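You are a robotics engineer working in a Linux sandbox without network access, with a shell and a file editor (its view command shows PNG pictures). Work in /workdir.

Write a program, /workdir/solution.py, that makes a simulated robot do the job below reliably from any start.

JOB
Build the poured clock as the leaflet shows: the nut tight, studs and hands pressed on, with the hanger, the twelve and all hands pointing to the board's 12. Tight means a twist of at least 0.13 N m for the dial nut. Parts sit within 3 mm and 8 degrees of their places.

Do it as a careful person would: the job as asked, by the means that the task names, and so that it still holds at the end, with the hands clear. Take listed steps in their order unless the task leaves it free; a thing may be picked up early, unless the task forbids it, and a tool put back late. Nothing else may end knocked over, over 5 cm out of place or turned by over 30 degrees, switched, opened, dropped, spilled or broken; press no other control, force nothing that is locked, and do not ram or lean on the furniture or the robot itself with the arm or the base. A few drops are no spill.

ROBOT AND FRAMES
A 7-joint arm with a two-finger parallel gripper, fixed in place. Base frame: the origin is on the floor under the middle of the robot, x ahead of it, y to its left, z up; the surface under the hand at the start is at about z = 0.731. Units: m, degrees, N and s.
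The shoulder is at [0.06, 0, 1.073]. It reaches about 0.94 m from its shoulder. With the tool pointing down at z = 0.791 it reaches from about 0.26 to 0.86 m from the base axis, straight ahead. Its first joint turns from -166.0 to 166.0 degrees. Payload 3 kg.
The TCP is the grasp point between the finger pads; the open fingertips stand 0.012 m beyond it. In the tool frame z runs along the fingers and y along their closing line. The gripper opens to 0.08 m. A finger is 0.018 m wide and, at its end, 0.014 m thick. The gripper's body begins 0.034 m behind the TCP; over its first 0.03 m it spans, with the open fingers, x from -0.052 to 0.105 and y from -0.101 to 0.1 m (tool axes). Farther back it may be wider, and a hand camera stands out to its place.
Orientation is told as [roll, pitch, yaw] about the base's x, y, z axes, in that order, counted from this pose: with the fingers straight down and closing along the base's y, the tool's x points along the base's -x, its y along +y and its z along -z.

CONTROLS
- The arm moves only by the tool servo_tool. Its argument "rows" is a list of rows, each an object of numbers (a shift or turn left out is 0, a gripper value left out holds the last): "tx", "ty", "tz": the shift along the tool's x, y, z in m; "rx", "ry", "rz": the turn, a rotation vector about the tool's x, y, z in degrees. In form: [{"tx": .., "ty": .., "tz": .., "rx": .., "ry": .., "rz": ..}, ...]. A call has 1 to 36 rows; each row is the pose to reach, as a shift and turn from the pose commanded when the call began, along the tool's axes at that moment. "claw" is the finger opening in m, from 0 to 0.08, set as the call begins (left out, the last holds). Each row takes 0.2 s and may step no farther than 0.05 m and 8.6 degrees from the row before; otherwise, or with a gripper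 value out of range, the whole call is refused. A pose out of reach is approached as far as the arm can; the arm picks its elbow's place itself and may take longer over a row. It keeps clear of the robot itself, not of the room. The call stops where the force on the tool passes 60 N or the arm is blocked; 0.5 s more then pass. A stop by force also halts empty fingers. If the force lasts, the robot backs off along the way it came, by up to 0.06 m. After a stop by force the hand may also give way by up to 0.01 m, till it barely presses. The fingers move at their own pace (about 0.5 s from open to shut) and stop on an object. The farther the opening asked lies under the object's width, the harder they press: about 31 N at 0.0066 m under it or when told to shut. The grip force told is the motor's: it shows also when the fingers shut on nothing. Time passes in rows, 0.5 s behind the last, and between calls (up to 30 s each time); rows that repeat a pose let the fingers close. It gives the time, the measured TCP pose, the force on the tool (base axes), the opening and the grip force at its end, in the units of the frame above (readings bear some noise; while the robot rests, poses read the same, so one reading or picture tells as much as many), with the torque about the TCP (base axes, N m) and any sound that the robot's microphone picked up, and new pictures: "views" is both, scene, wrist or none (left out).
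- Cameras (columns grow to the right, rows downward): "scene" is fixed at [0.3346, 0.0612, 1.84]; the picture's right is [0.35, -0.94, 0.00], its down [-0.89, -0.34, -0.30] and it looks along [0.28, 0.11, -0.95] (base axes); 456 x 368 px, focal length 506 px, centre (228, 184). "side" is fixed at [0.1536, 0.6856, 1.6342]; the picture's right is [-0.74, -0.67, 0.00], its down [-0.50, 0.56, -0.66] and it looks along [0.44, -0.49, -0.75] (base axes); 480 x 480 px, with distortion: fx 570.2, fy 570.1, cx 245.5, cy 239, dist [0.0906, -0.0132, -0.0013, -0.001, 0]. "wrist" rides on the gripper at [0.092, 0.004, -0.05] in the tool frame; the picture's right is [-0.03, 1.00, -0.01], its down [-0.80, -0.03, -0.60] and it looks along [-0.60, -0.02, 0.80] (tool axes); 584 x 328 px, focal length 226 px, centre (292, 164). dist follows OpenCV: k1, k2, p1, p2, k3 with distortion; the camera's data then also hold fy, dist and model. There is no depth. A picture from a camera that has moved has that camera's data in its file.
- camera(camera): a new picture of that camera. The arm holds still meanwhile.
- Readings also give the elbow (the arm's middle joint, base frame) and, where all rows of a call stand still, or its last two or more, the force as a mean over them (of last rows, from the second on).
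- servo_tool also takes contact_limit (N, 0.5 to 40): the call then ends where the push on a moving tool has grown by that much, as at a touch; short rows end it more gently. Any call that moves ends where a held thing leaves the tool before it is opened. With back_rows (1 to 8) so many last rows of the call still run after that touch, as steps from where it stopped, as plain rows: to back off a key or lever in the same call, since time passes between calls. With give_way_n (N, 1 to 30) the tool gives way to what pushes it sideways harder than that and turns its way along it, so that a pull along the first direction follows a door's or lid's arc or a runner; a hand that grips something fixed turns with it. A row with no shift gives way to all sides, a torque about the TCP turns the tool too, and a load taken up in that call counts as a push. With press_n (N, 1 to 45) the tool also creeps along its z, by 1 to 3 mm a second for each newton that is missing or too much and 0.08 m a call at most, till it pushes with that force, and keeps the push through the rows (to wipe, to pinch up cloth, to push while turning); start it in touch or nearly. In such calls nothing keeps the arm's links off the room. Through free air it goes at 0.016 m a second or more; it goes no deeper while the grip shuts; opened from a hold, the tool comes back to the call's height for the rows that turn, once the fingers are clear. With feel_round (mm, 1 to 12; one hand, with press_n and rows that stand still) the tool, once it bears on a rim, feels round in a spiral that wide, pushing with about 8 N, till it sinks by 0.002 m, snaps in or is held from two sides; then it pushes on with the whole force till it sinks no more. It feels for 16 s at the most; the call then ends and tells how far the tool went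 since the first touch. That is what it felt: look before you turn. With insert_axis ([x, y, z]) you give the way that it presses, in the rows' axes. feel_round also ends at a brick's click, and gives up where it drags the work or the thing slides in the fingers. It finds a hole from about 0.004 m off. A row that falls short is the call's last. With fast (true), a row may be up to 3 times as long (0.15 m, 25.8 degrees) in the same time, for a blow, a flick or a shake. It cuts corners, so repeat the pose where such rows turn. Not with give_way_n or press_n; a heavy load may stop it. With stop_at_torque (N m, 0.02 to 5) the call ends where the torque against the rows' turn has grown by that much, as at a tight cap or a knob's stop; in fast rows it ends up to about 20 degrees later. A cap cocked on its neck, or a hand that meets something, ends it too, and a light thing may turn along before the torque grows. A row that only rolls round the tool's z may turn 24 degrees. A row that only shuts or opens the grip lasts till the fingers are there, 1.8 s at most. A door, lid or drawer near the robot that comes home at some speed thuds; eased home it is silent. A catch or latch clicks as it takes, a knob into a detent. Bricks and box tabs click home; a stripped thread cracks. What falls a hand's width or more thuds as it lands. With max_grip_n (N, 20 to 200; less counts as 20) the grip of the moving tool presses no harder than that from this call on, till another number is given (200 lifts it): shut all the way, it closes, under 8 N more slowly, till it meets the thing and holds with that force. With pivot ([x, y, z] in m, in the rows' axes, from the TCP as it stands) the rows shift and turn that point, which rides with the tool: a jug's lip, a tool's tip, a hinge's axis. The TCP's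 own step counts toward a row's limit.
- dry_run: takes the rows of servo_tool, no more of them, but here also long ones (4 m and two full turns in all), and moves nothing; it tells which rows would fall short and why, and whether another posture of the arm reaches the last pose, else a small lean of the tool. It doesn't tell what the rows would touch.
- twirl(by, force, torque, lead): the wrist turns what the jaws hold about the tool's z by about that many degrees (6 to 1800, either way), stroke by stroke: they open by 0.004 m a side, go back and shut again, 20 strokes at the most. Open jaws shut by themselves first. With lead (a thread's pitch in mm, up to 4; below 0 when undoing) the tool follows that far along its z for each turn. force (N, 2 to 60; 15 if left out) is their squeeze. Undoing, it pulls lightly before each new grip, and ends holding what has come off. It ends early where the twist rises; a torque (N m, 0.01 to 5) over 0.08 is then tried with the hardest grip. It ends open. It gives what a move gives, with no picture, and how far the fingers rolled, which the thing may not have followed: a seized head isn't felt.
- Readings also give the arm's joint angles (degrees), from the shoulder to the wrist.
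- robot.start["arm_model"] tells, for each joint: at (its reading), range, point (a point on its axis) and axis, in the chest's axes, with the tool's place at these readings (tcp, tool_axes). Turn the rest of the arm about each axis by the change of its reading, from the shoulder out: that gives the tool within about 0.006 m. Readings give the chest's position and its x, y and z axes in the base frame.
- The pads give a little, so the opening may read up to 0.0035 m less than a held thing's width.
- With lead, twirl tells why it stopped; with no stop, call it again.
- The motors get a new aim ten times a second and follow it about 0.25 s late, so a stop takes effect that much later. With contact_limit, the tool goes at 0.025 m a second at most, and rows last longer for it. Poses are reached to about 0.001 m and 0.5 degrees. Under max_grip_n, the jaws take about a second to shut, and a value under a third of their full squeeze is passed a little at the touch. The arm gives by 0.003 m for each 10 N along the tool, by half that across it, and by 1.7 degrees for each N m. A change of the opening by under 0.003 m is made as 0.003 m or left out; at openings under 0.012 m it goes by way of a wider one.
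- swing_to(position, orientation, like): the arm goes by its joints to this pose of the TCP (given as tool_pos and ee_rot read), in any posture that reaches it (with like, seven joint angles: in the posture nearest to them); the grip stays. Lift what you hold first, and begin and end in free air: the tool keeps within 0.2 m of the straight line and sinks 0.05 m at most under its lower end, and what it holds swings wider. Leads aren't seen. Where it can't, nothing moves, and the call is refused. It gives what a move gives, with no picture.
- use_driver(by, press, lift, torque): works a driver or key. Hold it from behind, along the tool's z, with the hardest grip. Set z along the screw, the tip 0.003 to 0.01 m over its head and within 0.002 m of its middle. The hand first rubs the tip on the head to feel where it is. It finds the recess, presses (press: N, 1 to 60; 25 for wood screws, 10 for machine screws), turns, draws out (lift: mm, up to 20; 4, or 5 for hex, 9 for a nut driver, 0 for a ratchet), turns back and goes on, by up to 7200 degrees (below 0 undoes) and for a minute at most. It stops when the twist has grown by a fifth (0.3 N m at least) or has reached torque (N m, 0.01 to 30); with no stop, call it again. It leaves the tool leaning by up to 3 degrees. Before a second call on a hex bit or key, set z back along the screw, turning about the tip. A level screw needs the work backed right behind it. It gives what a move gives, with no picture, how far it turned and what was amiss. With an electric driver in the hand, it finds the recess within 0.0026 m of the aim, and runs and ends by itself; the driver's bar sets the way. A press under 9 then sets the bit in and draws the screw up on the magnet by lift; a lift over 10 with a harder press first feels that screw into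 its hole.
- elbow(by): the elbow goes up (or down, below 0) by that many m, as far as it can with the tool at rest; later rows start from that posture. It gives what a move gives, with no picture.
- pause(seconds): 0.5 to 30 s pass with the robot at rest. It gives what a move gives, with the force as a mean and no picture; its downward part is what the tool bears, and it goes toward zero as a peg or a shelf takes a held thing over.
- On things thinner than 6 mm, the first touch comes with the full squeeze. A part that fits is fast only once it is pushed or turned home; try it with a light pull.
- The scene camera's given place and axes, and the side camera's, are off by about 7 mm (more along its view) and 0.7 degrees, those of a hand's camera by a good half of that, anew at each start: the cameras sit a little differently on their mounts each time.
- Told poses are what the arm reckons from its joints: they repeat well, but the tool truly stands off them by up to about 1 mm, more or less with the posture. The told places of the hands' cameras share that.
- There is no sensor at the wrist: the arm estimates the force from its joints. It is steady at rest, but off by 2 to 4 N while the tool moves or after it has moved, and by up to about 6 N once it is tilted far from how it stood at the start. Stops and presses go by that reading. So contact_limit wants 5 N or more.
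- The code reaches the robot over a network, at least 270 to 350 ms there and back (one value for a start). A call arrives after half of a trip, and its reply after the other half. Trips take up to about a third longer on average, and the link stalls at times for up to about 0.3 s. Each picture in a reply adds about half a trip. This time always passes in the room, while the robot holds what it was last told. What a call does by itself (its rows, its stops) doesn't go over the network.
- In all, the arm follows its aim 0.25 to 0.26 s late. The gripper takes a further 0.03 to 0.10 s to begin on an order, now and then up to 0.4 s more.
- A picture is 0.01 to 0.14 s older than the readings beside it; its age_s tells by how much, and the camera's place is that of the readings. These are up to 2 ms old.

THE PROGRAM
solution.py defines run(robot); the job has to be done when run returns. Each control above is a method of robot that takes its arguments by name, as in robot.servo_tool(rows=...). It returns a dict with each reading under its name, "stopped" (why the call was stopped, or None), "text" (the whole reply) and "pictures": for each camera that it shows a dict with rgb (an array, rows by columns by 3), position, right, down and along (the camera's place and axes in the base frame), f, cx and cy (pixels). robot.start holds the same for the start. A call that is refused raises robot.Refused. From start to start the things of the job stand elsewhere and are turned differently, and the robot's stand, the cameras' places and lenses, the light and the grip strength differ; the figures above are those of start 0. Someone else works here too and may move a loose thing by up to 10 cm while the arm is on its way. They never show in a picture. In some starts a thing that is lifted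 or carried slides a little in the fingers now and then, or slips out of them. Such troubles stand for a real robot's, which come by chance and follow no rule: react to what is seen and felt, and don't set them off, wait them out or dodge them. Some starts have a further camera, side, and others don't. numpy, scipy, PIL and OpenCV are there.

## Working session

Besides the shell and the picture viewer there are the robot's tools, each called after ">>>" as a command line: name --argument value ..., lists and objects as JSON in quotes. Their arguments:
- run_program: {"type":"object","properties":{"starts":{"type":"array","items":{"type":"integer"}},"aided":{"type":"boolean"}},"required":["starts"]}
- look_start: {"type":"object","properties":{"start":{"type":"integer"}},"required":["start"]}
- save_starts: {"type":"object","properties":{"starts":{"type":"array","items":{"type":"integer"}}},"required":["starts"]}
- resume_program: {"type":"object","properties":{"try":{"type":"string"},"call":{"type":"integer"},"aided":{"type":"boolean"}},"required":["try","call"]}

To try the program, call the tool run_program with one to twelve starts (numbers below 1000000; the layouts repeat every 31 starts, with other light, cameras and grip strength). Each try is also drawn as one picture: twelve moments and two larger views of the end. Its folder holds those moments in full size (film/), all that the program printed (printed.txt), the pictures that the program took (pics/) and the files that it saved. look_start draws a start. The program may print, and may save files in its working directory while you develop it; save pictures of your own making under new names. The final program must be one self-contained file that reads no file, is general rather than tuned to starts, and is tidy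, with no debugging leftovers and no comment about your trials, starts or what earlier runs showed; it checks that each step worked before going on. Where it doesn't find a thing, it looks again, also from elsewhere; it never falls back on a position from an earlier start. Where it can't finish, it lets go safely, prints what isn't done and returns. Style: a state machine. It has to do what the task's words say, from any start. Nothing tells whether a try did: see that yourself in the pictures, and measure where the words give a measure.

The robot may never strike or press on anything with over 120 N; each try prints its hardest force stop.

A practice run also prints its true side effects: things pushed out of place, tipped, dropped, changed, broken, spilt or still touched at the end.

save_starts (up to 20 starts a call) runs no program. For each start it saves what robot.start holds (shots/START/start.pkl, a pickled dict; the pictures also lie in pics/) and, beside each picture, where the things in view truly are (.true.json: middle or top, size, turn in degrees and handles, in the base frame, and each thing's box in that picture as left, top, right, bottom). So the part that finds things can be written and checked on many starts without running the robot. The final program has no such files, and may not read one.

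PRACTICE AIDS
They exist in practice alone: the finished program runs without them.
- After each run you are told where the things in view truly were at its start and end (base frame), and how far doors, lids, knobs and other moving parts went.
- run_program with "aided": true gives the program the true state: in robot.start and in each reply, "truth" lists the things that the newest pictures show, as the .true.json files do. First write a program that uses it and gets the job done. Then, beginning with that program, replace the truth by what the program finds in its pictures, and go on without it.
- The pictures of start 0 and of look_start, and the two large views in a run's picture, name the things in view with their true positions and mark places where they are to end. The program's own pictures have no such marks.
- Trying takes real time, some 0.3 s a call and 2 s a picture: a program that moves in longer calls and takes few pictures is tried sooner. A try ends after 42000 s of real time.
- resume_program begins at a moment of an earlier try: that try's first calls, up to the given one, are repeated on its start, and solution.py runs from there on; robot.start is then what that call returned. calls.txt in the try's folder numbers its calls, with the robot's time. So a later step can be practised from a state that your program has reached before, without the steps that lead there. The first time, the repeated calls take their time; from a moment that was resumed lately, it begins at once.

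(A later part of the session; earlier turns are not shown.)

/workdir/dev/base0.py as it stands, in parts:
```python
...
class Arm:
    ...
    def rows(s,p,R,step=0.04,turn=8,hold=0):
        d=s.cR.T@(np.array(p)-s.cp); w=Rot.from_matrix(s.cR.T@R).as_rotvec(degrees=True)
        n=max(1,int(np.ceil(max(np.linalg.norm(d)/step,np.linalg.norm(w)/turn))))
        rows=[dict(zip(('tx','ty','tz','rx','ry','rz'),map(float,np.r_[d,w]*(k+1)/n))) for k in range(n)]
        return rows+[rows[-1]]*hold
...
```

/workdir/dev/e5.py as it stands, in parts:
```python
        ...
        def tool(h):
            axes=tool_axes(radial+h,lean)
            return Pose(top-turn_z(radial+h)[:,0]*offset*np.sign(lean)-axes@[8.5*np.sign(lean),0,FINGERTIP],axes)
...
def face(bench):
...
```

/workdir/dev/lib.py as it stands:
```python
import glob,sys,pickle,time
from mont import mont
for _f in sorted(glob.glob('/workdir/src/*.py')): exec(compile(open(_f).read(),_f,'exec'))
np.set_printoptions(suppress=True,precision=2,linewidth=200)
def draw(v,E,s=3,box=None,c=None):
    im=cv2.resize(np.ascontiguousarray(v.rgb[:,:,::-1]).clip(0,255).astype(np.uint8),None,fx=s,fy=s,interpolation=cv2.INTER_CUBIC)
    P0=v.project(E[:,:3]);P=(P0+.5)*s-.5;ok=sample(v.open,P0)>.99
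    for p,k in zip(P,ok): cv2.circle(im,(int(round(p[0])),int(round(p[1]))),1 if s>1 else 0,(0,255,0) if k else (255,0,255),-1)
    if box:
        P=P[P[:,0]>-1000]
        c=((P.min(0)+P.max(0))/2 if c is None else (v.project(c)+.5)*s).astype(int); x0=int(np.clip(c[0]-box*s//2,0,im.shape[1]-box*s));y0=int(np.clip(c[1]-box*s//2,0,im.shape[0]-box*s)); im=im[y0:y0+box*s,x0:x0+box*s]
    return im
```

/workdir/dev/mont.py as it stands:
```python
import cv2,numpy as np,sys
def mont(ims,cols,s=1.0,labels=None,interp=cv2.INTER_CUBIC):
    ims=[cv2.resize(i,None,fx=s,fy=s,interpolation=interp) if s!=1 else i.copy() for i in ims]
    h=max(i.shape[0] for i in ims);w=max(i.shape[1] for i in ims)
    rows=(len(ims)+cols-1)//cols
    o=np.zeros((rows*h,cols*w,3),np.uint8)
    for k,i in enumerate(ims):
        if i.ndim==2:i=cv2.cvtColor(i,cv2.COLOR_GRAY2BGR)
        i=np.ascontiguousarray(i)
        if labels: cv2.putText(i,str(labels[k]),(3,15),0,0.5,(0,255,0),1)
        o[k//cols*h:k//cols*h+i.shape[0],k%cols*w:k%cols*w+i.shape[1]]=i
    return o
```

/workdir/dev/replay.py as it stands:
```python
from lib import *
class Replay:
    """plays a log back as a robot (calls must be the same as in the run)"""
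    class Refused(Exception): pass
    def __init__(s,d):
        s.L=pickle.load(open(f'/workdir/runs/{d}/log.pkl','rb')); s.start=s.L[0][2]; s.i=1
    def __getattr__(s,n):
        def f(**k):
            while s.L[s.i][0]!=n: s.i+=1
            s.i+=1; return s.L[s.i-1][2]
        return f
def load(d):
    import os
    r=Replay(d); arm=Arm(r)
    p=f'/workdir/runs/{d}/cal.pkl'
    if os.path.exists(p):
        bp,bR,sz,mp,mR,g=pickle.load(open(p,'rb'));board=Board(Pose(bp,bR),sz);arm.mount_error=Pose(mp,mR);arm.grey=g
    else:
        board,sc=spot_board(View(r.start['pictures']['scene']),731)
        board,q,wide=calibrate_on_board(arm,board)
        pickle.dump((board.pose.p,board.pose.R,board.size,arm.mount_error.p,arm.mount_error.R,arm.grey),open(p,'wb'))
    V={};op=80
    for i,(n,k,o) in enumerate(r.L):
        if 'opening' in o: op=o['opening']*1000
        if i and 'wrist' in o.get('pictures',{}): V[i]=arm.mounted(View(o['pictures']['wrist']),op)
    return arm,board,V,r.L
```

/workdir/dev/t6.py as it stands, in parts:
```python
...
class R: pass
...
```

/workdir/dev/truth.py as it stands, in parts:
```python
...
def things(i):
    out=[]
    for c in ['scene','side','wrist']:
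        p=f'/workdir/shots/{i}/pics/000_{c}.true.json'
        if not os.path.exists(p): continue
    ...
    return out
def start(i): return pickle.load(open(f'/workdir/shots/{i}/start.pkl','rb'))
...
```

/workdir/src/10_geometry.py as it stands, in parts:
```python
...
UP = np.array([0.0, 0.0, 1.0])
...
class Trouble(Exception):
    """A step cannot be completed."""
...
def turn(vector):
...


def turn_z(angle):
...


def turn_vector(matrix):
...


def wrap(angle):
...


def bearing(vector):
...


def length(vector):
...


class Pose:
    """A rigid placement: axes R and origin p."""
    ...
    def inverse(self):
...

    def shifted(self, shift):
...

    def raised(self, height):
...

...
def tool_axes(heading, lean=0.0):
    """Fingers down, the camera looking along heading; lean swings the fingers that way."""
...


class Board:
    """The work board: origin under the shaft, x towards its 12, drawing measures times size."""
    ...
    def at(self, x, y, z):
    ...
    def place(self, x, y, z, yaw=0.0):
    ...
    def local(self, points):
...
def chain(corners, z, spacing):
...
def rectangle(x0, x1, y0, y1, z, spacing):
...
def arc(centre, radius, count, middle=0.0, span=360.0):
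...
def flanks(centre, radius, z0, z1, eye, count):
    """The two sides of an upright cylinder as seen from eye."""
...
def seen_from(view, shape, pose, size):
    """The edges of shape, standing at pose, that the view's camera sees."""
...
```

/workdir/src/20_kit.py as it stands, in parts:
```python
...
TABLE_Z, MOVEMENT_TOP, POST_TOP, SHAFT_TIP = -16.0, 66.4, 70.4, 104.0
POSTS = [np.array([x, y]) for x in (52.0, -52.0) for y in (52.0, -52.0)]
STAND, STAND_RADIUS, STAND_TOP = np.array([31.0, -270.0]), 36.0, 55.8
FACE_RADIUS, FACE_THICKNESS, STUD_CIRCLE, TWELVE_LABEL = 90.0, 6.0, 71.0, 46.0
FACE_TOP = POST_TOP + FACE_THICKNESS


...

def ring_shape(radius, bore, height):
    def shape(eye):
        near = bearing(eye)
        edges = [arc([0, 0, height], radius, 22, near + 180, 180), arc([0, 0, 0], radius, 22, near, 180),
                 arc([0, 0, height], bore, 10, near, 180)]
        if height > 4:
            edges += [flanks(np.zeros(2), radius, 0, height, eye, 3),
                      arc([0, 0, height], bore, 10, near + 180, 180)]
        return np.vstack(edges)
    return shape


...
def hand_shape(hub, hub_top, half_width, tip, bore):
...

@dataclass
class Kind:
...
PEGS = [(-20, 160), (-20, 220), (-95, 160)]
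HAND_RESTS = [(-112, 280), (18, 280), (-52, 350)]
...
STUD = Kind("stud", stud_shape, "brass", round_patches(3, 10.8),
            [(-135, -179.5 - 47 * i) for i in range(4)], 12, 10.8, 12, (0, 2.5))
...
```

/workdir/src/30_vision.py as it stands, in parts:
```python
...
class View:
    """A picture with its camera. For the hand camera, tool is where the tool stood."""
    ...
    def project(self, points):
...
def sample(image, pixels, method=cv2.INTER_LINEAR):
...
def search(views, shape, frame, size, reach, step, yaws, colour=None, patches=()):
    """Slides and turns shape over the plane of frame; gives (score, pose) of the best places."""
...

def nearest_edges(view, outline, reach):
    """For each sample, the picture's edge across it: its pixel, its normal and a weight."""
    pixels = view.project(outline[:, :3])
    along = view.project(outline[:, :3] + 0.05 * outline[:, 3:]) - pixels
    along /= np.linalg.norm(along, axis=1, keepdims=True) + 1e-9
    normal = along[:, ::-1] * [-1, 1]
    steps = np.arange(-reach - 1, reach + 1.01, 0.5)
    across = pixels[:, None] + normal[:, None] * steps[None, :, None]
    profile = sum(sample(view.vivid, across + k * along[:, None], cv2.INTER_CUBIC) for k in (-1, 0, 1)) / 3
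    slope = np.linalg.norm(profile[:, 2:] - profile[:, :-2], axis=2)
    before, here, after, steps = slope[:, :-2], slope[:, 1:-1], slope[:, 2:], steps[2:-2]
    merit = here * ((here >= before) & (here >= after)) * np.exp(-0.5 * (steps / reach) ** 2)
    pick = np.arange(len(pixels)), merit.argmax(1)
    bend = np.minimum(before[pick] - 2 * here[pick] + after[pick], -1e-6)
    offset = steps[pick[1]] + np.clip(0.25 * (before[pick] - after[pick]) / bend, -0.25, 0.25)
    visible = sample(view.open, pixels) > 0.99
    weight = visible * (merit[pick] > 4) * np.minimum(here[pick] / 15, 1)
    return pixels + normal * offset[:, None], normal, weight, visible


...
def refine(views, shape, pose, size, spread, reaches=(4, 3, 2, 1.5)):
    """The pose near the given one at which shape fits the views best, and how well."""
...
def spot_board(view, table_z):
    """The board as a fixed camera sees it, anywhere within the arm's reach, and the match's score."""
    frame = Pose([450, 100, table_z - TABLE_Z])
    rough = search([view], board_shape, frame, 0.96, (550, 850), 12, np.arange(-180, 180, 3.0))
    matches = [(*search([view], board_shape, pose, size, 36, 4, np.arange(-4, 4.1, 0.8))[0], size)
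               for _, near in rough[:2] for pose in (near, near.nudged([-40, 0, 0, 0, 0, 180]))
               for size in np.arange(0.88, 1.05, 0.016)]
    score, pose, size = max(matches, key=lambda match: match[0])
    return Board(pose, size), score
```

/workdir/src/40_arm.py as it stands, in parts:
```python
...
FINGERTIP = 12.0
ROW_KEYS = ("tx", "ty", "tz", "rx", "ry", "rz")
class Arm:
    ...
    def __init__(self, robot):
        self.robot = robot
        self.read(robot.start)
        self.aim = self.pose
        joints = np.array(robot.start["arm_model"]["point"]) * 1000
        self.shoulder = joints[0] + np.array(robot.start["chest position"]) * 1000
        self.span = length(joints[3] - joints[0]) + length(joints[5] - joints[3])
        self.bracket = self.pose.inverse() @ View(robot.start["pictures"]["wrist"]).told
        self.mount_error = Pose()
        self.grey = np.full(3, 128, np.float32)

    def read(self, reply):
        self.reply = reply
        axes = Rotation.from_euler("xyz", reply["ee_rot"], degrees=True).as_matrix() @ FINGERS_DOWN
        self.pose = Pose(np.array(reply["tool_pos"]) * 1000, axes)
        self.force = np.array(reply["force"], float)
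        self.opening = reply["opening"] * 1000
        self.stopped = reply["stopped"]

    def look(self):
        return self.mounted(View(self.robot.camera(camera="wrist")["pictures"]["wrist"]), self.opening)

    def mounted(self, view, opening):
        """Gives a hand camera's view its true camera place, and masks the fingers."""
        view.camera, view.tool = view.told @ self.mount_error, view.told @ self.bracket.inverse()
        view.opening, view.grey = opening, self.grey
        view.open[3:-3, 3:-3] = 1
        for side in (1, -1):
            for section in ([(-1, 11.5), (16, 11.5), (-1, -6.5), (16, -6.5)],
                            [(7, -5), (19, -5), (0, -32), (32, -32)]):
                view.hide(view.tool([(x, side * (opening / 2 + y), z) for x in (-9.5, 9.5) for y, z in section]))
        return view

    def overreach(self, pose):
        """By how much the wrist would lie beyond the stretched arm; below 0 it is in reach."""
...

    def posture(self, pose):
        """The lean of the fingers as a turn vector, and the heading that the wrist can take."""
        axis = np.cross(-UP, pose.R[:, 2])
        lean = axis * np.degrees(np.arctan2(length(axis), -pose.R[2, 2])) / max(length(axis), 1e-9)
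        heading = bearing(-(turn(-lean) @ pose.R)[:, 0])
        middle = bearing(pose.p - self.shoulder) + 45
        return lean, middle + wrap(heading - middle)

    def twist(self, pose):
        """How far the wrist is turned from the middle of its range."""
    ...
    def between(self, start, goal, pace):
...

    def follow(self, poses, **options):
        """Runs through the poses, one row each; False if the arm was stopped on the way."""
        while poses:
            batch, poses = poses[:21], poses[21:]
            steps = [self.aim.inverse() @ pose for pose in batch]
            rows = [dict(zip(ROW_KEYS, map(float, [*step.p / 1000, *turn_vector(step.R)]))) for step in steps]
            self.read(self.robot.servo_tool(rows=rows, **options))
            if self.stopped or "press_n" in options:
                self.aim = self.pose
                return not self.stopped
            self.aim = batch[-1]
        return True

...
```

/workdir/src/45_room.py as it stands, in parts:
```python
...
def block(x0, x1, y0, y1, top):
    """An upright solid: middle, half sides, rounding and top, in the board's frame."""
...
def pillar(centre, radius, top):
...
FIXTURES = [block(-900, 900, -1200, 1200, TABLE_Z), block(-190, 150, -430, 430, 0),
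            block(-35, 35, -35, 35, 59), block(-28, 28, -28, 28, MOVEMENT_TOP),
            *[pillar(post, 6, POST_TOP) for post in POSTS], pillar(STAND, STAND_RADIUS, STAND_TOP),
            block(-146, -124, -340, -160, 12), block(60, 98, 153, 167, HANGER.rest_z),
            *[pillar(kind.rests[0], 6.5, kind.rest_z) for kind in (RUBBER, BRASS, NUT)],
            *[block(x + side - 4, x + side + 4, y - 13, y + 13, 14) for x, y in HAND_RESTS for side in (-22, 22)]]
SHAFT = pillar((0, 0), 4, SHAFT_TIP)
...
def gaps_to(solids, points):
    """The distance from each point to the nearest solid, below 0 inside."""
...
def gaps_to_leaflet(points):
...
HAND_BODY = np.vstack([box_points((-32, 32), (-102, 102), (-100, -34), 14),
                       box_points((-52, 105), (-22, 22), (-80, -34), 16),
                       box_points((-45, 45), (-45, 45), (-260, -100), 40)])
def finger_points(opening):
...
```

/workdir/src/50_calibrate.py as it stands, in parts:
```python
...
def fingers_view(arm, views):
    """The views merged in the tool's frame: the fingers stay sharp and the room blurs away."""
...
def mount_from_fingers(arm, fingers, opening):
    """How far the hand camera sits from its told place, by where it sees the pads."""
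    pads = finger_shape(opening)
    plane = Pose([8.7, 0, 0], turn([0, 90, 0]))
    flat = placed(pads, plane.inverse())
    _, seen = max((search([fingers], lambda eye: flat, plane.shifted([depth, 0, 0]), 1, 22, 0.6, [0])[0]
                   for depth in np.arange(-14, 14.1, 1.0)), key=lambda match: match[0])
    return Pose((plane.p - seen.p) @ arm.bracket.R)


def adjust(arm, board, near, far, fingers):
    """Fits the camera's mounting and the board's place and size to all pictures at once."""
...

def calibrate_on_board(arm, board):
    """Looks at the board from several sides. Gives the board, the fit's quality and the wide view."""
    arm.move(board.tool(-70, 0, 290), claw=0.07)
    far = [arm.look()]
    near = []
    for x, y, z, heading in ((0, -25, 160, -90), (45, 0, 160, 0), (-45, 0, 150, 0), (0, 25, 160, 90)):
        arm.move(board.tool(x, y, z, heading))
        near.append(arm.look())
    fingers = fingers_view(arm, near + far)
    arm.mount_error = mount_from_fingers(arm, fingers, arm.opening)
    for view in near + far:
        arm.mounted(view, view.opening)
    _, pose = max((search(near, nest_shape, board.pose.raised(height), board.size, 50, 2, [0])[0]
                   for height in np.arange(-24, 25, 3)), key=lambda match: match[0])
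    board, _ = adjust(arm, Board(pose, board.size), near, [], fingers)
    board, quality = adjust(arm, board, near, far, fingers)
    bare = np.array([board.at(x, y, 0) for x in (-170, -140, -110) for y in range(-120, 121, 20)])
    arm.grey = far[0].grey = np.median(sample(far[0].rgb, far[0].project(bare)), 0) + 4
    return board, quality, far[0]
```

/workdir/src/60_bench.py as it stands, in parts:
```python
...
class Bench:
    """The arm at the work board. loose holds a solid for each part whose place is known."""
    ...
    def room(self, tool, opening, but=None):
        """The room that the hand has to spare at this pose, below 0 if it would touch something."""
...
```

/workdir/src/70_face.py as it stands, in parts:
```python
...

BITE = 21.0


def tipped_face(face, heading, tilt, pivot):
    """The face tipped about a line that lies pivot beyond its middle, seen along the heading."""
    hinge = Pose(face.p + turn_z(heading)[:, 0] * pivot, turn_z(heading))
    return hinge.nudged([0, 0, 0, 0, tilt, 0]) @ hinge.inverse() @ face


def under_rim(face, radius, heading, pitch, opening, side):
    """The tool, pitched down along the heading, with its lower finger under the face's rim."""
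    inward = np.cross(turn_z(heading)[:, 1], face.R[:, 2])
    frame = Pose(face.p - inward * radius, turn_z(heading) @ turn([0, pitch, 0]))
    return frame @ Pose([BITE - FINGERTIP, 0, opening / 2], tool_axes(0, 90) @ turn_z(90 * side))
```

View /workdir/v/a.png

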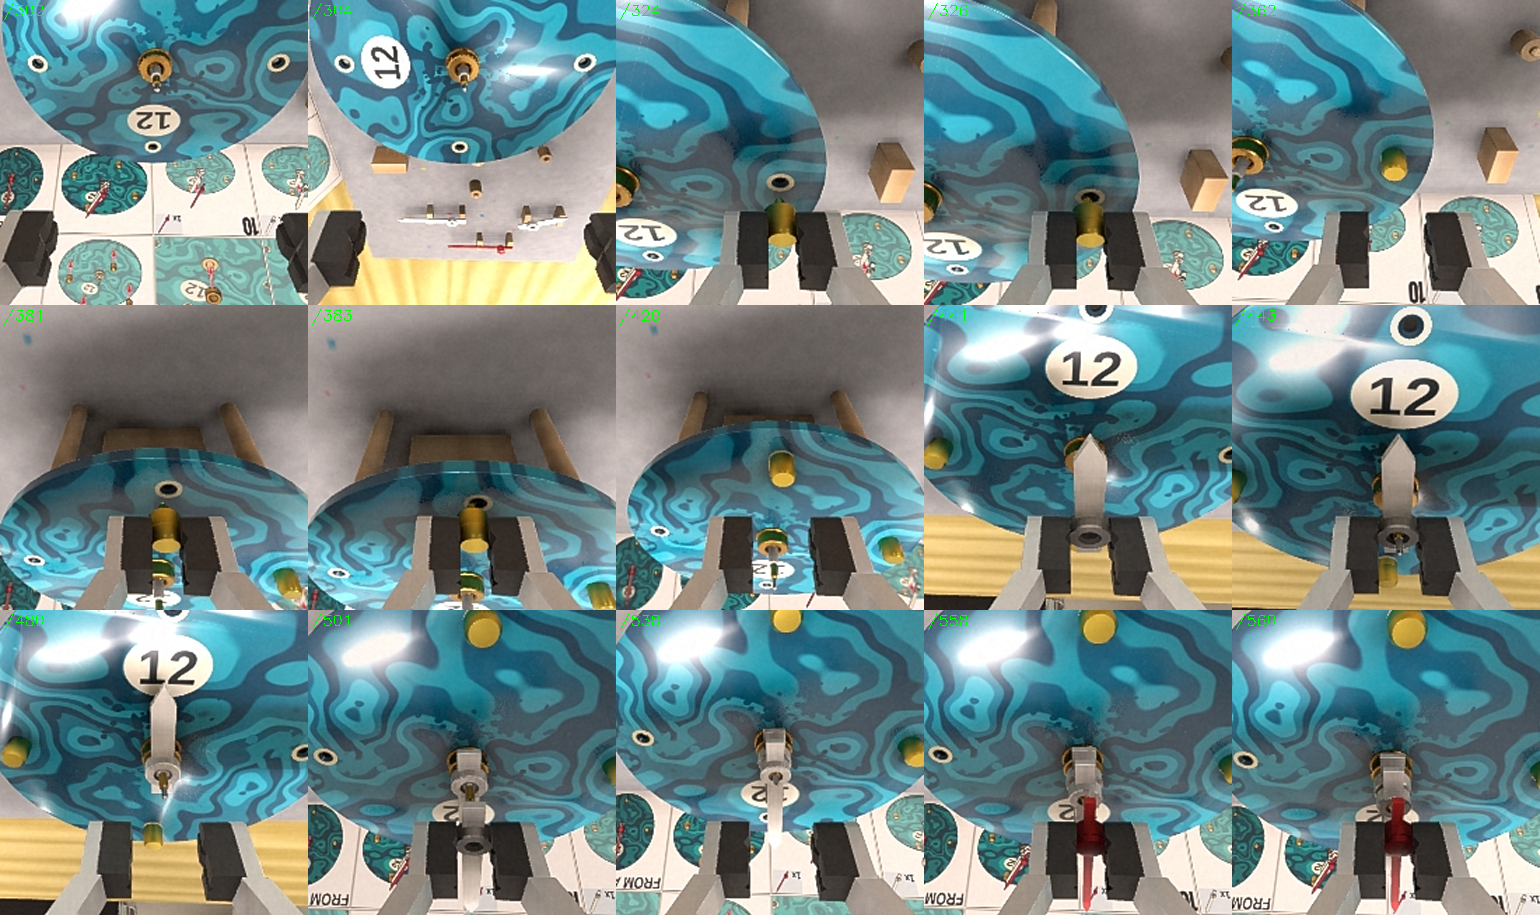

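```bash
cd /workdir/dev && cat t6.py linkage.py | head -70; cat > t9.py <<'E'
from replay import *
arm,board,V,L=load('016_start3');bench=Bench(arm,board);s=board.size;R=90*s
bench.loose['studs']=[pillar(r,6,23) for r in STUD.rests]
bench.loose['w']=[pillar(r,11,19) for r in PEGS[1:]]+[block(x-40,x+80,y-8,y+8,23) for x,y in HAND_RESTS]
p=board.place(*STAND,STAND_TOP)
for H in range(-100,60,5):
    t0=under_rim(p.raised(-1),R,board.pose.yaw+H,26,80,-1);back=-t0.R[:,2]*30
    print(H,round(min(bench.room(t,80) for t in (t0,t0.shifted(back),t0.shifted(back).raised(15))),1),end=' | ')
print()
for h in range(-130,100,5):
    H2=board.pose.yaw+h;seat=board.place(0,0,POST_TOP)
    d=max(post@turn_z(h)[:2,0] for post in POSTS)+6
    def lay(tilt):
        f=tipped_face(seat,H2,tilt,0);return f.raised(d*s*np.tan(np.radians(tilt)))
    t=under_rim(lay(18).raised(1),R,H2,18,6*s,-1);t2=under_rim(lay(0).raised(-1),R,H2,27,80,-1)
    print(h,*[round(x) for x in (bench.room(t,6),bench.room(t,80),bench.room(t2,80),bench.room(t2.shifted(-turn_z(H2)[:,0]*35),80))],end=' | ')
print(sorted(V))
E
OMP_NUM_THREADS=1 python3 t9.py
```

```text
from replay import *
import truth
class R: pass
rng=np.random.default_rng(0)
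for i in (7,3,17,12):
    r=R(); r.start=truth.start(i); arm=Arm(r); K=Linkage(r.start); T=truth.things(i); o,yaw,s=truth.board(T); b=Board(Pose(o,turn_z(yaw+90)),s)
    bench=Bench(arm,b); bench.loose={'s':[pillar(x,6,23) for x in STUD.rests]+[pillar(x,12,19) for x in PEGS[1:]]+[block(-160,95,255,375,23)]}
    print('layout',i,'shoulder',b.local(arm.shoulder))
    for what,hs in (('pick',range(-80,91,10)),('place',(-90,-70,-25,0,25,70,90))):
      for h in hs:
        out=[]
        for side in (1,-1):
            H=b.pose.yaw+h
            t=under_rim(b.place(*STAND,STAND_TOP-2),90*s,H,32,80,side) if what=='pick' else under_rim(b.place(0,0,POST_TOP),90*s,H,22,80,side)
            Q=[K.solve(t,np.array([bearing(t.p),20,0,100,q5,50,q7])) for q5 in (-110,0,110) for q7 in (-140,50)]
            Q=sorted([q for q in Q if q is not None],key=lambda q:-K.leeway(q))
            body=b.local(t(HAND_BODY)); g=gaps_to(FIXTURES+[SHAFT]+bench.loose['s'],body).min()
            out.append('gap %3.0f '%g+(' lee %2.0f %s'%(K.leeway(Q[0]),Q[0].round().astype(int)) if Q else ' none'))
        if 'none' not in out[0] or 'none' not in out[1]: print(what,h,*out)


# ---------------------------------------------------------------- the arm's joints

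class Linkage:
    """The arm's joints as the robot describes them."""

    def __init__(self, start):
        model = start["arm_model"]
        chest = Pose(np.array(start["chest position"]) * 1000, np.transpose(start["chest axes"]))
        self.home = np.array(model["at"], float)
        self.low, self.high = np.transpose(model["range"])
        self.points = chest(np.array(model["point"]) * 1000)
        self.axes = np.array(model["axis"]) @ chest.R.T
        axes = Rotation.from_euler("xyz", start["ee_rot"], degrees=True).as_matrix() @ FINGERS_DOWN
        self.tool = Pose(np.array(start["tool_pos"]) * 1000, axes)

    def unfold(self, angles):
        """The tool's pose and the joints' points and axes at these angles."""
        link, points, axes = Pose(), [], []
        for point, axis, turned in zip(self.points, self.axes, turn(self.axes * (angles - self.home)[:, None])):
            points.append(link(point))
            axes.append(link.R @ axis)
            link = link @ Pose(point - turned @ point, turned)
        return link @ self.tool, np.array(points), np.array(axes)

    def leeway(self, angles):
        return np.minimum(angles - self.low, self.high - angles).min()

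    def solve(self, goal, angles):
        """Joint angles near the given ones that put the tool at the goal, or None."""
        for count in range(40):
            tool, points, axes = self.unfold(angles)
            miss = np.r_[(goal.p - tool.p) / 5, turn_vector(goal.R @ tool.R.T)]
            if length(miss) < 0.1 and count > 4:
                return angles
            slopes = np.r_[np.radians(np.cross(axes, tool.p - points)).T / 5, axes.T]
            ease = 4 * (ramp(self.low - angles, -35, 0) - ramp(angles - self.high, -35, 0)) * (count < 20)
            step = ease + slopes.T @ np.linalg.solve(slopes @ slopes.T + 0.003 * np.eye(6), miss - slopes @ ease)
            angles = np.clip(angles + step * min(1, 25 / np.abs(step).max()), self.low, self.high)
        return None
-100 -7.8 | -95 -6.2 | -90 -9.1 | -85 -4.2 | -80 -4.3 | -75 -7.3 | -70 -7.5 | -65 -7.8 | -60 -6.9 | -55 3.0 | -50 3.0 | -45 3.0 | -40 -1.6 | -35 -0.7 | -30 -0.1 | -25 -7.5 | -20 -6.3 | -15 -5.1 | -10 -7.0 | -5 -7.9 | 0 -7.7 | 5 -7.1 | 10 -6.3 | 15 -6.3 | 20 -6.3 | 25 -6.3 | 30 -5.1 | 35 3.0 | 40 3.0 | 45 3.0 | 50 3.0 | 55 3.0 | 
-130 7 2 -4 -8 | -125 9 2 -3 -8 | -120 9 7 3 -8 | -115 9 9 5 -8 | -110 9 9 5 -8 | -105 7 7 4 -8 | -100 5 5 2 -1 | -95 10 10 6 9 | -90 11 11 8 10 | -85 12 12 9 9 | -80 14 14 9 9 | -75 14 14 8 2 | -70 13 13 6 0 | -65 17 13 10 0 | -60 19 7 3 0 | -55 20 2 -3 0 | -50 19 2 -4 0 | -45 20 1 -5 0 | -40 25 2 -4 13 | -35 29 2 -3 19 | -30 29 7 3 19 | -25 28 13 10 19 | -20 27 19 16 19 | -15 26 25 19 19 | -10 25 25 19 19 | -5 24 24 19 19 | 0 23 23 19 19 | 5 24 24 19 19 | 10 25 25 19 19 | 15 26 25 19 19 | 20 27 19 16 19 | 25 28 13 10 19 | 30 29 7 3 19 | 35 29 2 -3 19 | 40 30 2 -4 16 | 45 29 1 -5 13 | 50 30 2 -4 15 | 55 29 2 -3 14 | 60 29 7 3 14 | 65 28 13 10 15 | 70 27 19 16 19 | 75 26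 25 19 19 | 80 25 25 19 7 | 85 21 21 19 -6 | 90 21 21 19 -6 | 95 23 23 19 -6 | [2, 4, 6, 8, 10, 12, 14, 21, 23, 29, 32, 35, 37, 39, 46, 48, 54, 57, 60, 62, 68, 74, 80, 86, 91, 98, 102, 104, 106, 113, 115, 121, 124, 127, 129, 131, 138, 140, 146, 149, 151, 153, 155]
```

```bash
cd /workdir/dev && cat > t9.py <<'E'
from replay import *
arm,board,V,L=load('016_start3');s=board.size
SECTIONS=[(4.0,66.4,83.5),(2.8,83.5,91.7),(2.0,91.7,99),(1.2,99,104)]
def shaft_shape(foot):
    def shape(eye):
        return np.vstack([flanks(np.zeros(2),r,max(a,foot),b,eye,max(2,int((b-max(a,foot))/1.3))) for r,a,b in SECTIONS if b>foot+1]+[arc([0,0,104],1.2,3,bearing(eye)+180,120)])
    return shape
ims=[]
for i,foot in ((4,67),(6,67),(8,67),(10,67),(29,67),(35,69),(60,71),(102,77),(127,78),(155,84)):
    sh=shaft_shape(foot);p,q=refine([V[i]],sh,board.pose,s,[2,2,0,0,0,0],(3,2,1.5))
    print(i,board.local(p.p),q)
    ims+= [draw(V[i],seen_from(V[i],sh,p,s),5,60)]
cv2.imwrite('/workdir/v/a.png',mont(ims,5,1))
E
OMP_NUM_THREADS=1 python3 t9.py
```

```text
4 [0.23 0.4  0.  ] 0.7818181818181819
6 [-0.15 -0.29  0.  ] 0.9454545454545454
8 [-1.41 -0.1   0.  ] 0.8727272727272727
10 [ 0.08 -1.12  0.  ] 0.9272727272727272
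29 [0.51 0.1  0.  ] 0.7636363636363637
35 [1.57 0.32 0.  ] 0.8679245283018868
60 [-0.28 -0.08  0.  ] 0.8775510204081632
102 [-0.37 -0.39  0.  ] 0.7073170731707317
127 [-0.07  0.38  0.  ] 0.8205128205128205
155 [0.19 0.22 0.  ] 0.9615384615384616
```

View /workdir/v/a.png

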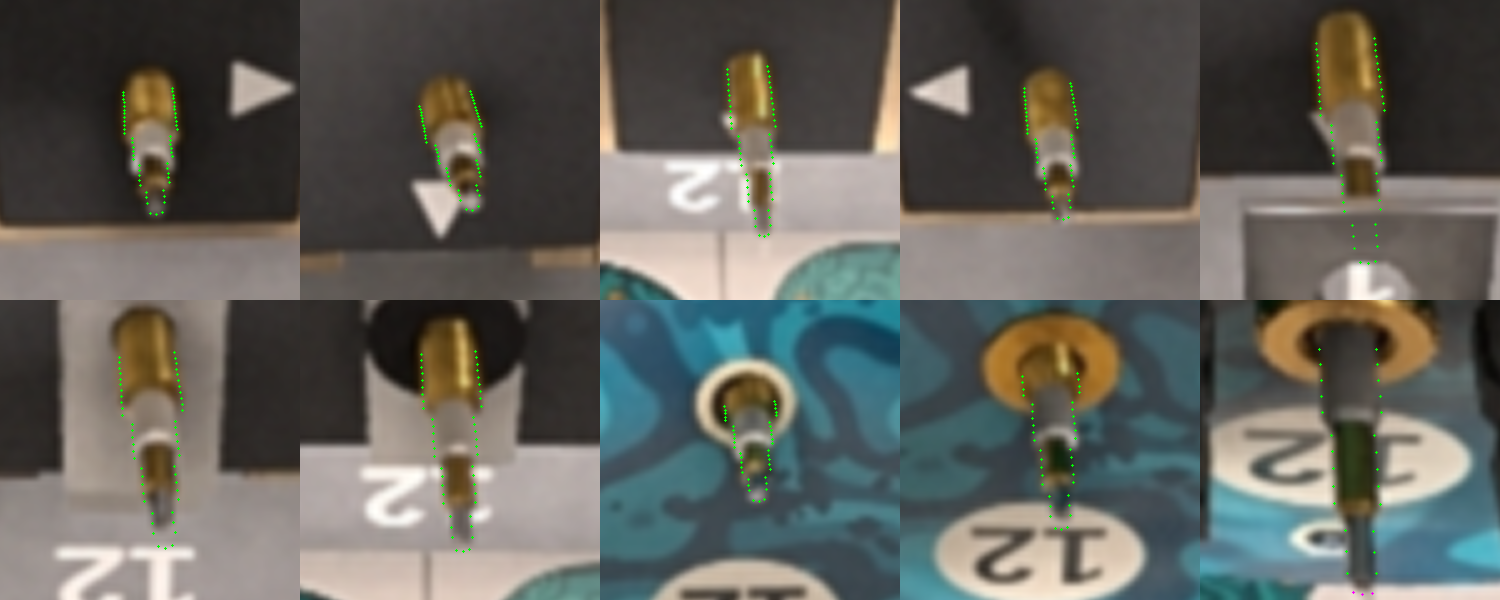

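```bash
cd /workdir/dev && cat > t9.py <<'E'
from lib import *
import truth
from multiprocessing import Pool
def bs2(eye):
    C=[(-190,-430),(150,-430),(150,430),(-190,430),(-190,-430)]
    E=[chain([a,b],TABLE_Z if (b[0]-a[0])*(eye[1]-a[1])<(b[1]-a[1])*(eye[0]-a[0]) else 0,16) for a,b in zip(C,C[1:])]
    return np.vstack(E+[rectangle(-146,-124,-340,-160,12,7),rectangle(-28,28,-28,28,MOVEMENT_TOP,2),*[arc([*post,POST_TOP],6,6) for post in POSTS]])
def one(i):
    T=truth.things(i);st=truth.start(i)
    try: o,yaw,s=truth.board(T);f=[t for t in T if 'face' in t['name']][0]
    except Exception: return None
    if sum(t['name']=='hour stud' for t in T)<4: return None
    b=Board(Pose(o,turn_z(yaw+90)),s);F=Pose(np.array(f['centre'])*1000,turn_z(f['yaw']+90));F.p[2]=b.at(0,0,STAND_TOP)[2]
    out=[i,spot_board(View(st['pictures']['scene']),731)[1]]
    for sh in (board_shape,bs2):
        v=View(st['pictures']['scene'])
        _,p=max((search([v],sh,b.pose.raised(h),s,50,2,np.arange(-2.5,2.6,.5))[0] for h in (-20,-10,0,10,20)),key=lambda m:m[0])
        p,q=refine([v],sh,p,s,[10,10,15,.7,.7,1],(3,3,2,1.5))
        v.camera=b.pose@p.inverse()@v.told
        p,q2=refine([v],face_shape,F.shifted([2,-2,0]),s,[4,4,0,0,0,3])
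        out+=[q,q2,*(b.local(p.p)-b.local(F.p))[:2],wrap(p.yaw-F.yaw)]
    return out
with Pool(4) as P: R=np.array([r for r in P.map(one,list(range(46))) if r])
print(len(R));print(R.mean(0));print(R.std(0));print(R.min(0));print(R.max(0))
E
nproc; time OMP_NUM_THREADS=1 python3 t9.py
```

```text
2
43
[22.37  0.82  0.92  0.95  0.09 -0.68  0.02  0.83  0.94  0.23 -0.74  0.09]
[13.69  0.05  0.04  0.03  0.47  0.45  0.3   0.08  0.03  0.58  0.57  0.44]
[ 0.    0.65  0.81  0.84 -0.89 -1.35 -0.52  0.67  0.82 -0.89 -3.01 -0.57]
[45.    0.9   1.    0.99  1.05  1.31  0.48  1.    0.98  1.88  0.88  1.94]
real	3m3.301s
user	5m42.821s
sys	0m6.560s
```

```bash
cd /workdir && ls -la src && tail -3 src/70_face.py && grep -n "shaft_shape" src/*.py | head
```

```text
total 60
drwxr-xr-x  2 agent agent 4096 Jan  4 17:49 .
drwxr-xr-x 10 agent agent 4096 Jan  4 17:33 ..
-rw-r--r--  1 agent agent 4598 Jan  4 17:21 10_geometry.py
-rw-r--r--  1 agent agent 6000 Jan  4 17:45 20_kit.py
-rw-r--r--  1 agent agent 9900 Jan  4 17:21 30_vision.py
-rw-r--r--  1 agent agent 4617 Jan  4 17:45 40_arm.py
-rw-r--r--  1 agent agent 2521 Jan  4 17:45 45_room.py
-rw-r--r--  1 agent agent 3138 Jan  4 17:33 50_calibrate.py
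-rw-r--r--  1 agent agent 3298 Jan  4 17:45 60_bench.py
-rw-r--r--  1 agent agent  779 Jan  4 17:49 70_face.py
    inward = np.cross(turn_z(heading)[:, 1], face.R[:, 2])
    frame = Pose(face.p - inward * radius, turn_z(heading) @ turn([0, pitch, 0]))
    return frame @ Pose([BITE - FINGERTIP, 0, opening / 2], tool_axes(0, 90) @ turn_z(90 * side))
```

```bash
cd /workdir && cp -r src /workdir/dev/src_ctx2 && python3 - <<'E'
import re
def sub(path,a,b):
    t=open(path).read(); assert t.count(a)==1,(path,a,t.count(a)); open(path,'w').write(t.replace(a,b))
K='src/20_kit.py'
sub(K,'''FACE_TOP = POST_TOP + FACE_THICKNESS
''','''FACE_TOP, THREAD_TOP = POST_TOP + FACE_THICKNESS, 83.6
SHAFT_SECTIONS = [(4.0, MOVEMENT_TOP, THREAD_TOP), (2.8, THREAD_TOP, 91.7), (1.8, 91.7, 99), (1.1, 99, SHAFT_TIP)]
''')
sub(K,'''def ring_shape(''','''def shaft_shape(foot):
    """The shaft's sides above the height foot."""
    bare = [(radius, max(low, foot), high) for radius, low, high in SHAFT_SECTIONS if high > foot + 1]
    return lambda eye: np.vstack([flanks(np.zeros(2), radius, low, high, eye, int(high - low) + 1)
                                  for radius, low, high in bare])


def ring_shape(''')
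t=open(K).read()
t=t[:t.index('@dataclass')]+'''@dataclass(eq=False)
class Kind:
    """A kind of part. Its frame has the origin under its hole, x the way it points."""
    shape: object
    colour: str
    patches: list       # points of its top that show its colour
    discs: list         # (x, radius) of discs that cover it
    rests: list         # (x, y) of the board's rests for it
    rest_z: float
    height: float
    width: float        # between the jaws
    grip: tuple         # (x, z) of the fingertips when it is gripped
    pointed: bool = False


def round_patches(radius, z):
    return list(arc([0, 0, z], radius, 10)[:, :3])


def hand_kind(hub, hub_top, half_width, tip, bore, colour, rests):
    return Kind(hand_shape(hub, hub_top, half_width, tip, bore), colour,
                [(x, 0, 2.7) for x in (-15, -12, *np.linspace(14, tip - 8, 8))],
                [(0, hub), *[(x, half_width + 1) for x in np.arange(-14, tip, 7)]],
                rests, 14.1, hub_top, 2 * hub, (0, 0.8), True)


PEGS = [(-20, 160), (-20, 220), (-95, 160)]
HAND_RESTS = [(-112, 280), (18, 280), (-52, 350)]
HANGER = Kind(hanger_shape, "steel", [(x, y, 1.5) for x in (-8, 8, 17, 26) for y in (-8, 8)],
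              [(0, 15), (19, 15), (38, 15)], [(72, 160)], 26.3, 1.5, 24, (10, -2), True)
RUBBER = Kind(ring_shape(12, 4.5, 2.4), "black", round_patches(8.5, 2.4), [(0, 12)], PEGS, 16, 2.4, 24, (0, -2))
FACE = Kind(face_shape, "teal", round_patches(80, 6) + round_patches(22, 6), [(0, FACE_RADIUS)],
            [tuple(STAND)], STAND_TOP, FACE_THICKNESS, FACE_THICKNESS, (0, 0), True)
BRASS = Kind(ring_shape(10, 4.5, 1.6), "brass", round_patches(7.5, 1.6), [(0, 10)],
             PEGS[1:] + PEGS[:1], 16, 1.6, 20, (0, -2))
NUT = Kind(ring_shape(9, 4.5, 6.4), "brass", round_patches(7, 6.4), [(0, 9)], PEGS[::-1], 12, 6.4, 18, (0, 0.5))
STUD = Kind(stud_shape, "brass", round_patches(3, 10.8), [(0, 6)],
            [(-135, -179.5 - 47 * i) for i in range(4)], 12, 10.8, 12, (0, 2.5))
HOUR = hand_kind(7.7, 6.2, 5, 46, 4.1, "white", HAND_RESTS)
MINUTE = hand_kind(6.8, 6.2, 4, 74, 3.3, "white", HAND_RESTS[1:] + HAND_RESTS[:1])
SECOND = hand_kind(5.5, 8.2, 2, 77.5, 0, "red", HAND_RESTS[::-1])


@dataclass(eq=False)
class Step:
    """A step of the leaflet."""
    name: str
    kind: Kind
    seat_z: float       # the part's underside when it is home
    fixing: str         # the state that follows once the part has been lowered
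    hour: int = 0       # for a stud, its place on the face

    @property
    def rests(self):
        first = self.hour // 3 % 4
        return self.kind.rests[first:] + self.kind.rests[:first]


LEAFLET = [Step("hanger", HANGER, MOVEMENT_TOP, "let go"),
           Step("rubber washer", RUBBER, 68.0, "let go"),
           Step("face", FACE, POST_TOP, "let go"),
           Step("brass washer", BRASS, FACE_TOP, "let go"),
           Step("dial nut", NUT, 77.6, "screw"),
           *[Step(f"stud at {hour}", STUD, FACE_TOP, "press", hour) for hour in (12, 3, 6, 9)],
           Step("hour hand", HOUR, 86.0, "press"),
           Step("minute hand", MINUTE, 92.8, "press"),
           Step("second hand", SECOND, 100.0, "press")]
'''
open(K,'w').write(t)

A='src/40_arm.py'
sub(A,'''        self.robot = robot
        self.read(robot.start)''','''        self.robot = robot
        self.sounds = ""
        self.read(robot.start)''')
sub(A,'''        self.stopped = reply["stopped"]
''','''        self.stopped = reply["stopped"]
        self.sounds += str(reply.get("heard", ""))
''')
sub(A,'''    def posture(self, pose):''','''    def within_reach(self, pose):
        """The pose, drawn towards the robot if the arm is too short for it."""
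        inward = (self.shoulder - pose.p) * [1, 1, 0]
        for share in np.arange(0, 0.5, 0.005):
            if self.overreach(pose.shifted(inward * share)) < -12:
                return pose.shifted(inward * share)
        return pose

    def posture(self, pose):''')
t=open(A).read()
t=t[:t.index('    def follow(')]+'''    def rows(self, poses):
        steps = [self.aim.inverse() @ pose for pose in poses]
        return [dict(zip(ROW_KEYS, map(float, [*step.p / 1000, *turn_vector(step.R)]))) for step in steps]

    def follow(self, poses, **options):
        """Runs through the poses, one row each; False if the arm was stopped on the way."""
        while poses:
            batch, poses = poses[:21], poses[21:]
            self.read(self.robot.servo_tool(rows=self.rows(batch), **options))
            if self.stopped or "press_n" in options:
                self.aim = self.pose
                return not self.stopped
            self.aim = batch[-1]
        return True

    def move(self, *goals, pace=45.0, **options):
        poses = []
        for goal in goals:
            poses += self.between(poses[-1] if poses else self.aim, goal, pace)
        return self.follow(poses, **options)

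    def go(self, *goals, **options):
        """A move that nothing should stop."""
        if not self.move(*goals, **options):
            raise Trouble(f"a move was {self.stopped}")

    def settle(self, goal, tolerance=0.45):
        """Comes down on a goal in free air, in short steps that take out the arm's lag."""
        lag = np.zeros(3)
        for height in (4.0, 2.0, 0.0):
            self.go(goal.raised(height).shifted(-lag), pace=10)
            miss = (self.pose.p - goal.p) * [1, 1, 0]
            if length(miss) > tolerance:
                lag += 0.6 * miss

    def sink(self, z, touch=8.0):
        """Straight down to the height z; False if something was touched before."""
        return self.move(self.aim.raised(z - self.aim.p[2]), pace=4, contact_limit=touch)

    def jaws(self, opening, **options):
        self.follow([self.aim], claw=float(np.clip(opening, 0, 80)) / 1000, **options)
'''
open(A,'w').write(t)

C='src/50_calibrate.py'
t=open(C).read()
t=t[:t.index('def calibrate_on_board')]+'''def calibrate_on_board(arm, board):
    """Looks at the board from several sides; gives its exact place and size."""
    arm.go(arm.within_reach(board.tool(-70, 0, 290)), claw=0.07)
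    far = [arm.look()]
    near = []
    for x, y, z, heading in ((0, -45, 160, -90), (45, 0, 160, 0), (-45, 0, 150, 0), (0, 25, 160, 90)):
        arm.go(arm.within_reach(board.tool(x, y, z, heading)))
        near.append(arm.look())
    fingers = fingers_view(arm, near + far)
    arm.mount_error = mount_from_fingers(arm, fingers, arm.opening)
    for view in near + far:
        arm.mounted(view, view.opening)
    _, pose = best_match(search(near, nest_shape, board.pose.raised(height), board.size, 50, 2, [0])[0]
                         for height in np.arange(-24, 25, 3))
    board, _ = adjust(arm, Board(pose, board.size), near, [], fingers)
    board, quality = adjust(arm, board, near, far, fingers)
    trace("calibrated", quality, board.size, arm.mount_error.p)
    if quality < 0.55:
        raise Trouble("the hand camera does not make out the board")
    bare = np.array([board.at(x, y, 0) for x in (-170, -140, -110) for y in range(-120, 121, 20)])
    arm.grey = np.median(sample(far[0].rgb, far[0].project(bare)), 0) + 4
    return board


def scene_view(robot, board):
    """A picture of the scene camera, with the camera's place corrected by the known board."""
    view = View(robot.camera(camera="scene")["pictures"]["scene"])
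    _, seen = best_match(search([view], board_shape, board.pose.raised(height), board.size, 50, 2,
                                np.arange(-2.5, 2.6, 0.5))[0] for height in (-20, -10, 0, 10, 20))
    seen, quality = refine([view], board_shape, seen, board.size, [10, 10, 15, 0.7, 0.7, 1], (3, 3, 2, 1.5))
    trace("scene", quality)
    view.camera = board.pose @ seen.inverse() @ view.told
    return view
'''
t=t.replace('''    _, seen = max((search([fingers], lambda eye: flat, plane.shifted([depth, 0, 0]), 1, 22, 0.6, [0])[0]
                   for depth in np.arange(-14, 14.1, 1.0)), key=lambda match: match[0])''','''    _, seen = best_match(search([fingers], lambda eye: flat, plane.shifted([depth, 0, 0]), 1, 22, 0.6, [0])[0]
                         for depth in np.arange(-14, 14.1, 1.0))''')
open(C,'w').write(t)
sub('src/30_vision.py','''def nearest_edges(''','''def best_match(matches):
    return max(matches, key=lambda match: match[0])


def nearest_edges(''')
sub('src/30_vision.py',"score, pose, size = max(matches, key=lambda match: match[0])","score, pose, size = best_match(matches)")
E
grep -n 'q ' runs/016_start3/log.txt | head -2 | cut -c1-200
```

```text
11:board [733.21 -82.12 738.94] 11.013364872811286 0.9572018873342933 q 0.9436619718309859 mount [ 1.53 -7.09  6.18] [-0.05 -0.16 -0.3 ] [156.32 146.92 143.38]
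```

```bash
cd /workdir && cat > src/60_bench.py <<'E'


# ---------------------------------------------------------------- working at the board

TRAVEL_Z = 145.0
ALL_YAWS = np.arange(-180, 180, 3.0)


class Bench:
    """The arm at the work board. solids holds, for each step, what its part takes up."""

    def __init__(self, arm, board):
        self.arm, self.board = arm, board
        self.solids = {}
        for step in LEAFLET:
            self.note(step, board.place(*step.rests[0], step.kind.rest_z))

    def note(self, step, part):
        centres = self.board.local(part([(x * self.board.size, 0, 0) for x, _ in step.kind.discs]))
        self.solids[step] = [pillar(centre, radius, centre[2] + step.kind.height)
                             for centre, (_, radius) in zip(centres, step.kind.discs)]

    def room(self, tool, opening, but=None):
        """The room that the hand has to spare at this pose, below 0 if it would touch something."""
        solids = [*FIXTURES, SHAFT, *(solid for step, some in self.solids.items() if step is not but for solid in some)]
        fingers = self.board.local(tool(finger_points(opening)))
        spare = min(gaps_to(solids, fingers).min() - 0.3, gaps_to_leaflet(fingers).min())
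        if spare < 0:
            return spare
        body = self.board.local(tool(HAND_BODY))
        return min(spare, gaps_to(solids, body).min() - 5, gaps_to_leaflet(body).min() - 5)

    def allows(self, tool, opening, but=None):
        return self.arm.overreach(tool) < -8 and self.arm.twist(tool) < 160 and self.room(tool, opening, but) >= 0

    def travel(self, goal, **options):
        """Up, across and down to the goal; straight there if it is near and the way is free."""
        level = self.board.at(0, 0, TRAVEL_Z)[2]
        corners = [pose.raised(max(level - pose.p[2], 0)) for pose in (self.arm.aim, goal)]
        direct = self.arm.between(self.arm.aim, goal, 12)
        if len(direct) < 10 and all(self.room(pose, self.arm.opening) > 3 for pose in direct):
            corners = []
        self.arm.go(*map(self.arm.within_reach, corners), goal, **options)

    def look_at(self, point, heading, past, height):
        """A view with the fingers past the point and above it, as near to the heading as can be."""
        for rise in (0, 25, 50, 90, 150):
            for swing in sorted(range(-165, 181, 15), key=abs):
                axes = tool_axes(self.board.pose.yaw + heading + swing)
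                tool = self.arm.within_reach(Pose(point - axes[:, 0] * past + UP * (height + rise), axes))
                if self.allows(tool, 60):
                    self.travel(tool)
                    return self.arm.look()
        raise Trouble("there is no place to look from")

    def examine(self, kind, spot):
        """Takes a close look round the spot; gives the part's pose, or None if it isn't there."""
        size, top = self.board.size, spot(UP * kind.height)
        if kind is FACE:
            view, reach, step = self.look_at(top, -30, -110, 110), 50, 2
        else:
            view, reach, step = self.look_at(top, 0, 45, 45), 35 if kind.pointed else 22, 1
        score, part = search([view], kind.shape, spot, size, reach, step, ALL_YAWS if kind.pointed else [0],
                             kind.colour, kind.patches)[0]
        part, quality = refine([view], kind.shape, part, size, [3, 3, 0.2, 0, 0, 5 * kind.pointed])
        trace("examine", score, quality, self.board.local(part.p), wrap(part.yaw - self.board.pose.yaw))
        return (part, view) if score > 0.72 and quality > 0.55 else None

    def likely_spots(self, kind, levels):
        """Looks over the whole board from above; gives the spots that are most like the part."""
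        board, matches = self.board, []
        for y in sorted(range(-450, 451, 180), key=lambda y: abs(y - kind.rests[0][1])):
            for x in (-170, 30):
                view = self.look_at(board.at(x, y, 0), 0, 10, 150 if kind is not FACE else 230)
                for z in levels:
                    matches += search([view], kind.shape, board.place(x, y, z), board.size, (130, 100), 1.5,
                                      ALL_YAWS if kind.pointed else [0], kind.colour, kind.patches)[:2]
        return [spot for score, spot in sorted(matches, key=lambda match: -match[0]) if score > 0.4]

    def grasp(self, step, part, seat):
        """The tool's poses for taking the part and for putting it on its seat."""
        kind, size, ahead = step.kind, self.board.size, self.board.pose.yaw
        headings = [part.yaw, part.yaw + 180] if kind.pointed else ahead + np.arange(-165, 181, 15)
        headings = sorted(headings, key=lambda heading: abs(wrap(heading - ahead)))
        for lean in sorted(range(-28, 29, 4), key=abs):
            tip = np.array([kind.grip[0], 0, kind.grip[1]]) * size + UP * 7 * abs(np.sin(np.radians(lean)))

            def tool(pose, heading):
                axes = tool_axes(heading, lean)
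                return Pose(pose(tip) - axes[:, 2] * FINGERTIP, axes)

            for heading in headings:
                take = tool(part, heading)
                if self.allows(take, kind.width + 12, step):
                    for turned in [heading + seat.yaw - part.yaw] if kind.pointed else headings:
                        if self.allows(tool(seat, turned).raised(5), kind.width + 8, step):
                            return take, tool(seat, turned)
        raise Trouble("it cannot be gripped where it lies")
E
cat >> src/70_face.py <<'E'


def taking_poses(board, face, heading):
    """The open jaws' way onto the rim of the face as it lies on its stand."""
    at_rim = under_rim(face.raised(-1), FACE_RADIUS * board.size, heading, 26, 80)
    before = at_rim.shifted(-at_rim.R[:, 2] * 30)
    return [before.raised(15), before, at_rim]


def laying_poses(board, heading):
    """The face leaning on the far posts, and the tool as it holds it, has let it down and has left it."""
    seat, radius, along = board.place(0, 0, POST_TOP), FACE_RADIUS * board.size, turn_z(heading)[:, 0]
    far_posts = max(along @ (board.at(*post, POST_TOP) - seat.p) for post in POSTS) + 6 * board.size
    leaning = Pose(seat.p + UP * (1 + far_posts * np.tan(np.radians(FACE_TILT))),
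                   turn(turn_z(heading)[:, 1] * FACE_TILT) @ seat.R)
    down = under_rim(seat.raised(-1), radius, heading, 27, 80)
    return leaning, [under_rim(leaning, radius, heading, FACE_TILT, FACE_THICKNESS * board.size),
                     down, down.shifted(-along * 35)]


def face_headings(bench, step, face):
    """The pairs of headings for taking and for laying the face that leave the hand room, best first."""
    board = bench.board

    def free(poses):
        return all(bench.arm.overreach(pose) < -8 and bench.room(pose, 80, step) >= 0 for pose in poses)

    takes = [heading for heading in board.pose.yaw - 51 + np.array(sorted(range(-40, 111, 2), key=abs))
             if free(taking_poses(board, face, heading))]
    lays = [heading for heading in board.pose.yaw - 78 + np.array(sorted(range(-10, 19, 2), key=abs))
            if free(laying_poses(board, heading)[1])]
    if not takes or not lays:
        raise Trouble("there is no room to take it by its rim")
    return [(take, lay) for take in takes[:5] if abs(take - takes[0]) < 10 for lay in lays[:5]]


def twisting_stroke(bench, face, angle):
    """Poses of the open fingertips on the face's top that turn it about its middle, by up to angle."""
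    top, outward, best = face(UP * FACE_THICKNESS * bench.board.size), bearing(face.p - bench.arm.shoulder), []
    for offset, lean in ((0, 0), (0, 12), (0, -20), (8, -28), (15, -34), (22, -40)):

        def tool(heading):
            axes = tool_axes(outward + heading, lean)
            return Pose(top + turn_z(outward + heading)[:, 0] * offset
                        - axes @ [8.5 * np.sign(lean), 0, FINGERTIP], axes)

        spans = [[]]
        for heading in range(-110, 205, 5):
            if bench.allows(tool(heading).raised(2), 80):
                spans[-1].append(heading)
            else:
                spans.append([])
        span = max(spans, key=len)
        if len(span) > 1:
            sweep = min(abs(angle), span[-1] - span[0], 100)
            middle = np.clip(20, span[0] + sweep / 2, span[-1] - sweep / 2)
            stroke = [tool(middle + np.sign(angle) * sweep * t) for t in np.linspace(-0.5, 0.5, int(sweep / 4) + 2)]
            best = max(best, stroke, key=len)
            if sweep >= min(abs(angle), 55):
                break
    if not best:
        raise Trouble("there is no room to turn it")
    return best


def twist_face(bench, face, angle):
    arm, stroke = bench.arm, twisting_stroke(bench, face, angle)
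    bench.travel(stroke[0].raised(8), claw=0.08)
    arm.move(stroke[0].raised(-4), pace=3, contact_limit=9)
    arm.follow([pose.raised(-3.5) for pose in stroke], contact_limit=20)
    arm.go(arm.aim.raised(35))
E
python3 - <<'E'
p='/workdir/src/70_face.py';t=open(p).read()
a=t.index('def tipped_face');b=t.index('def under_rim')
t=t[:a]+t[b:]
t=t.replace('BITE = 21.0','BITE, FACE_TILT = 21.0, 18.0').replace('opening, side):','opening):').replace('turn_z(90 * side)','turn_z(-90)')
open(p,'w').write(t)
E
```

```text
(no output)
```

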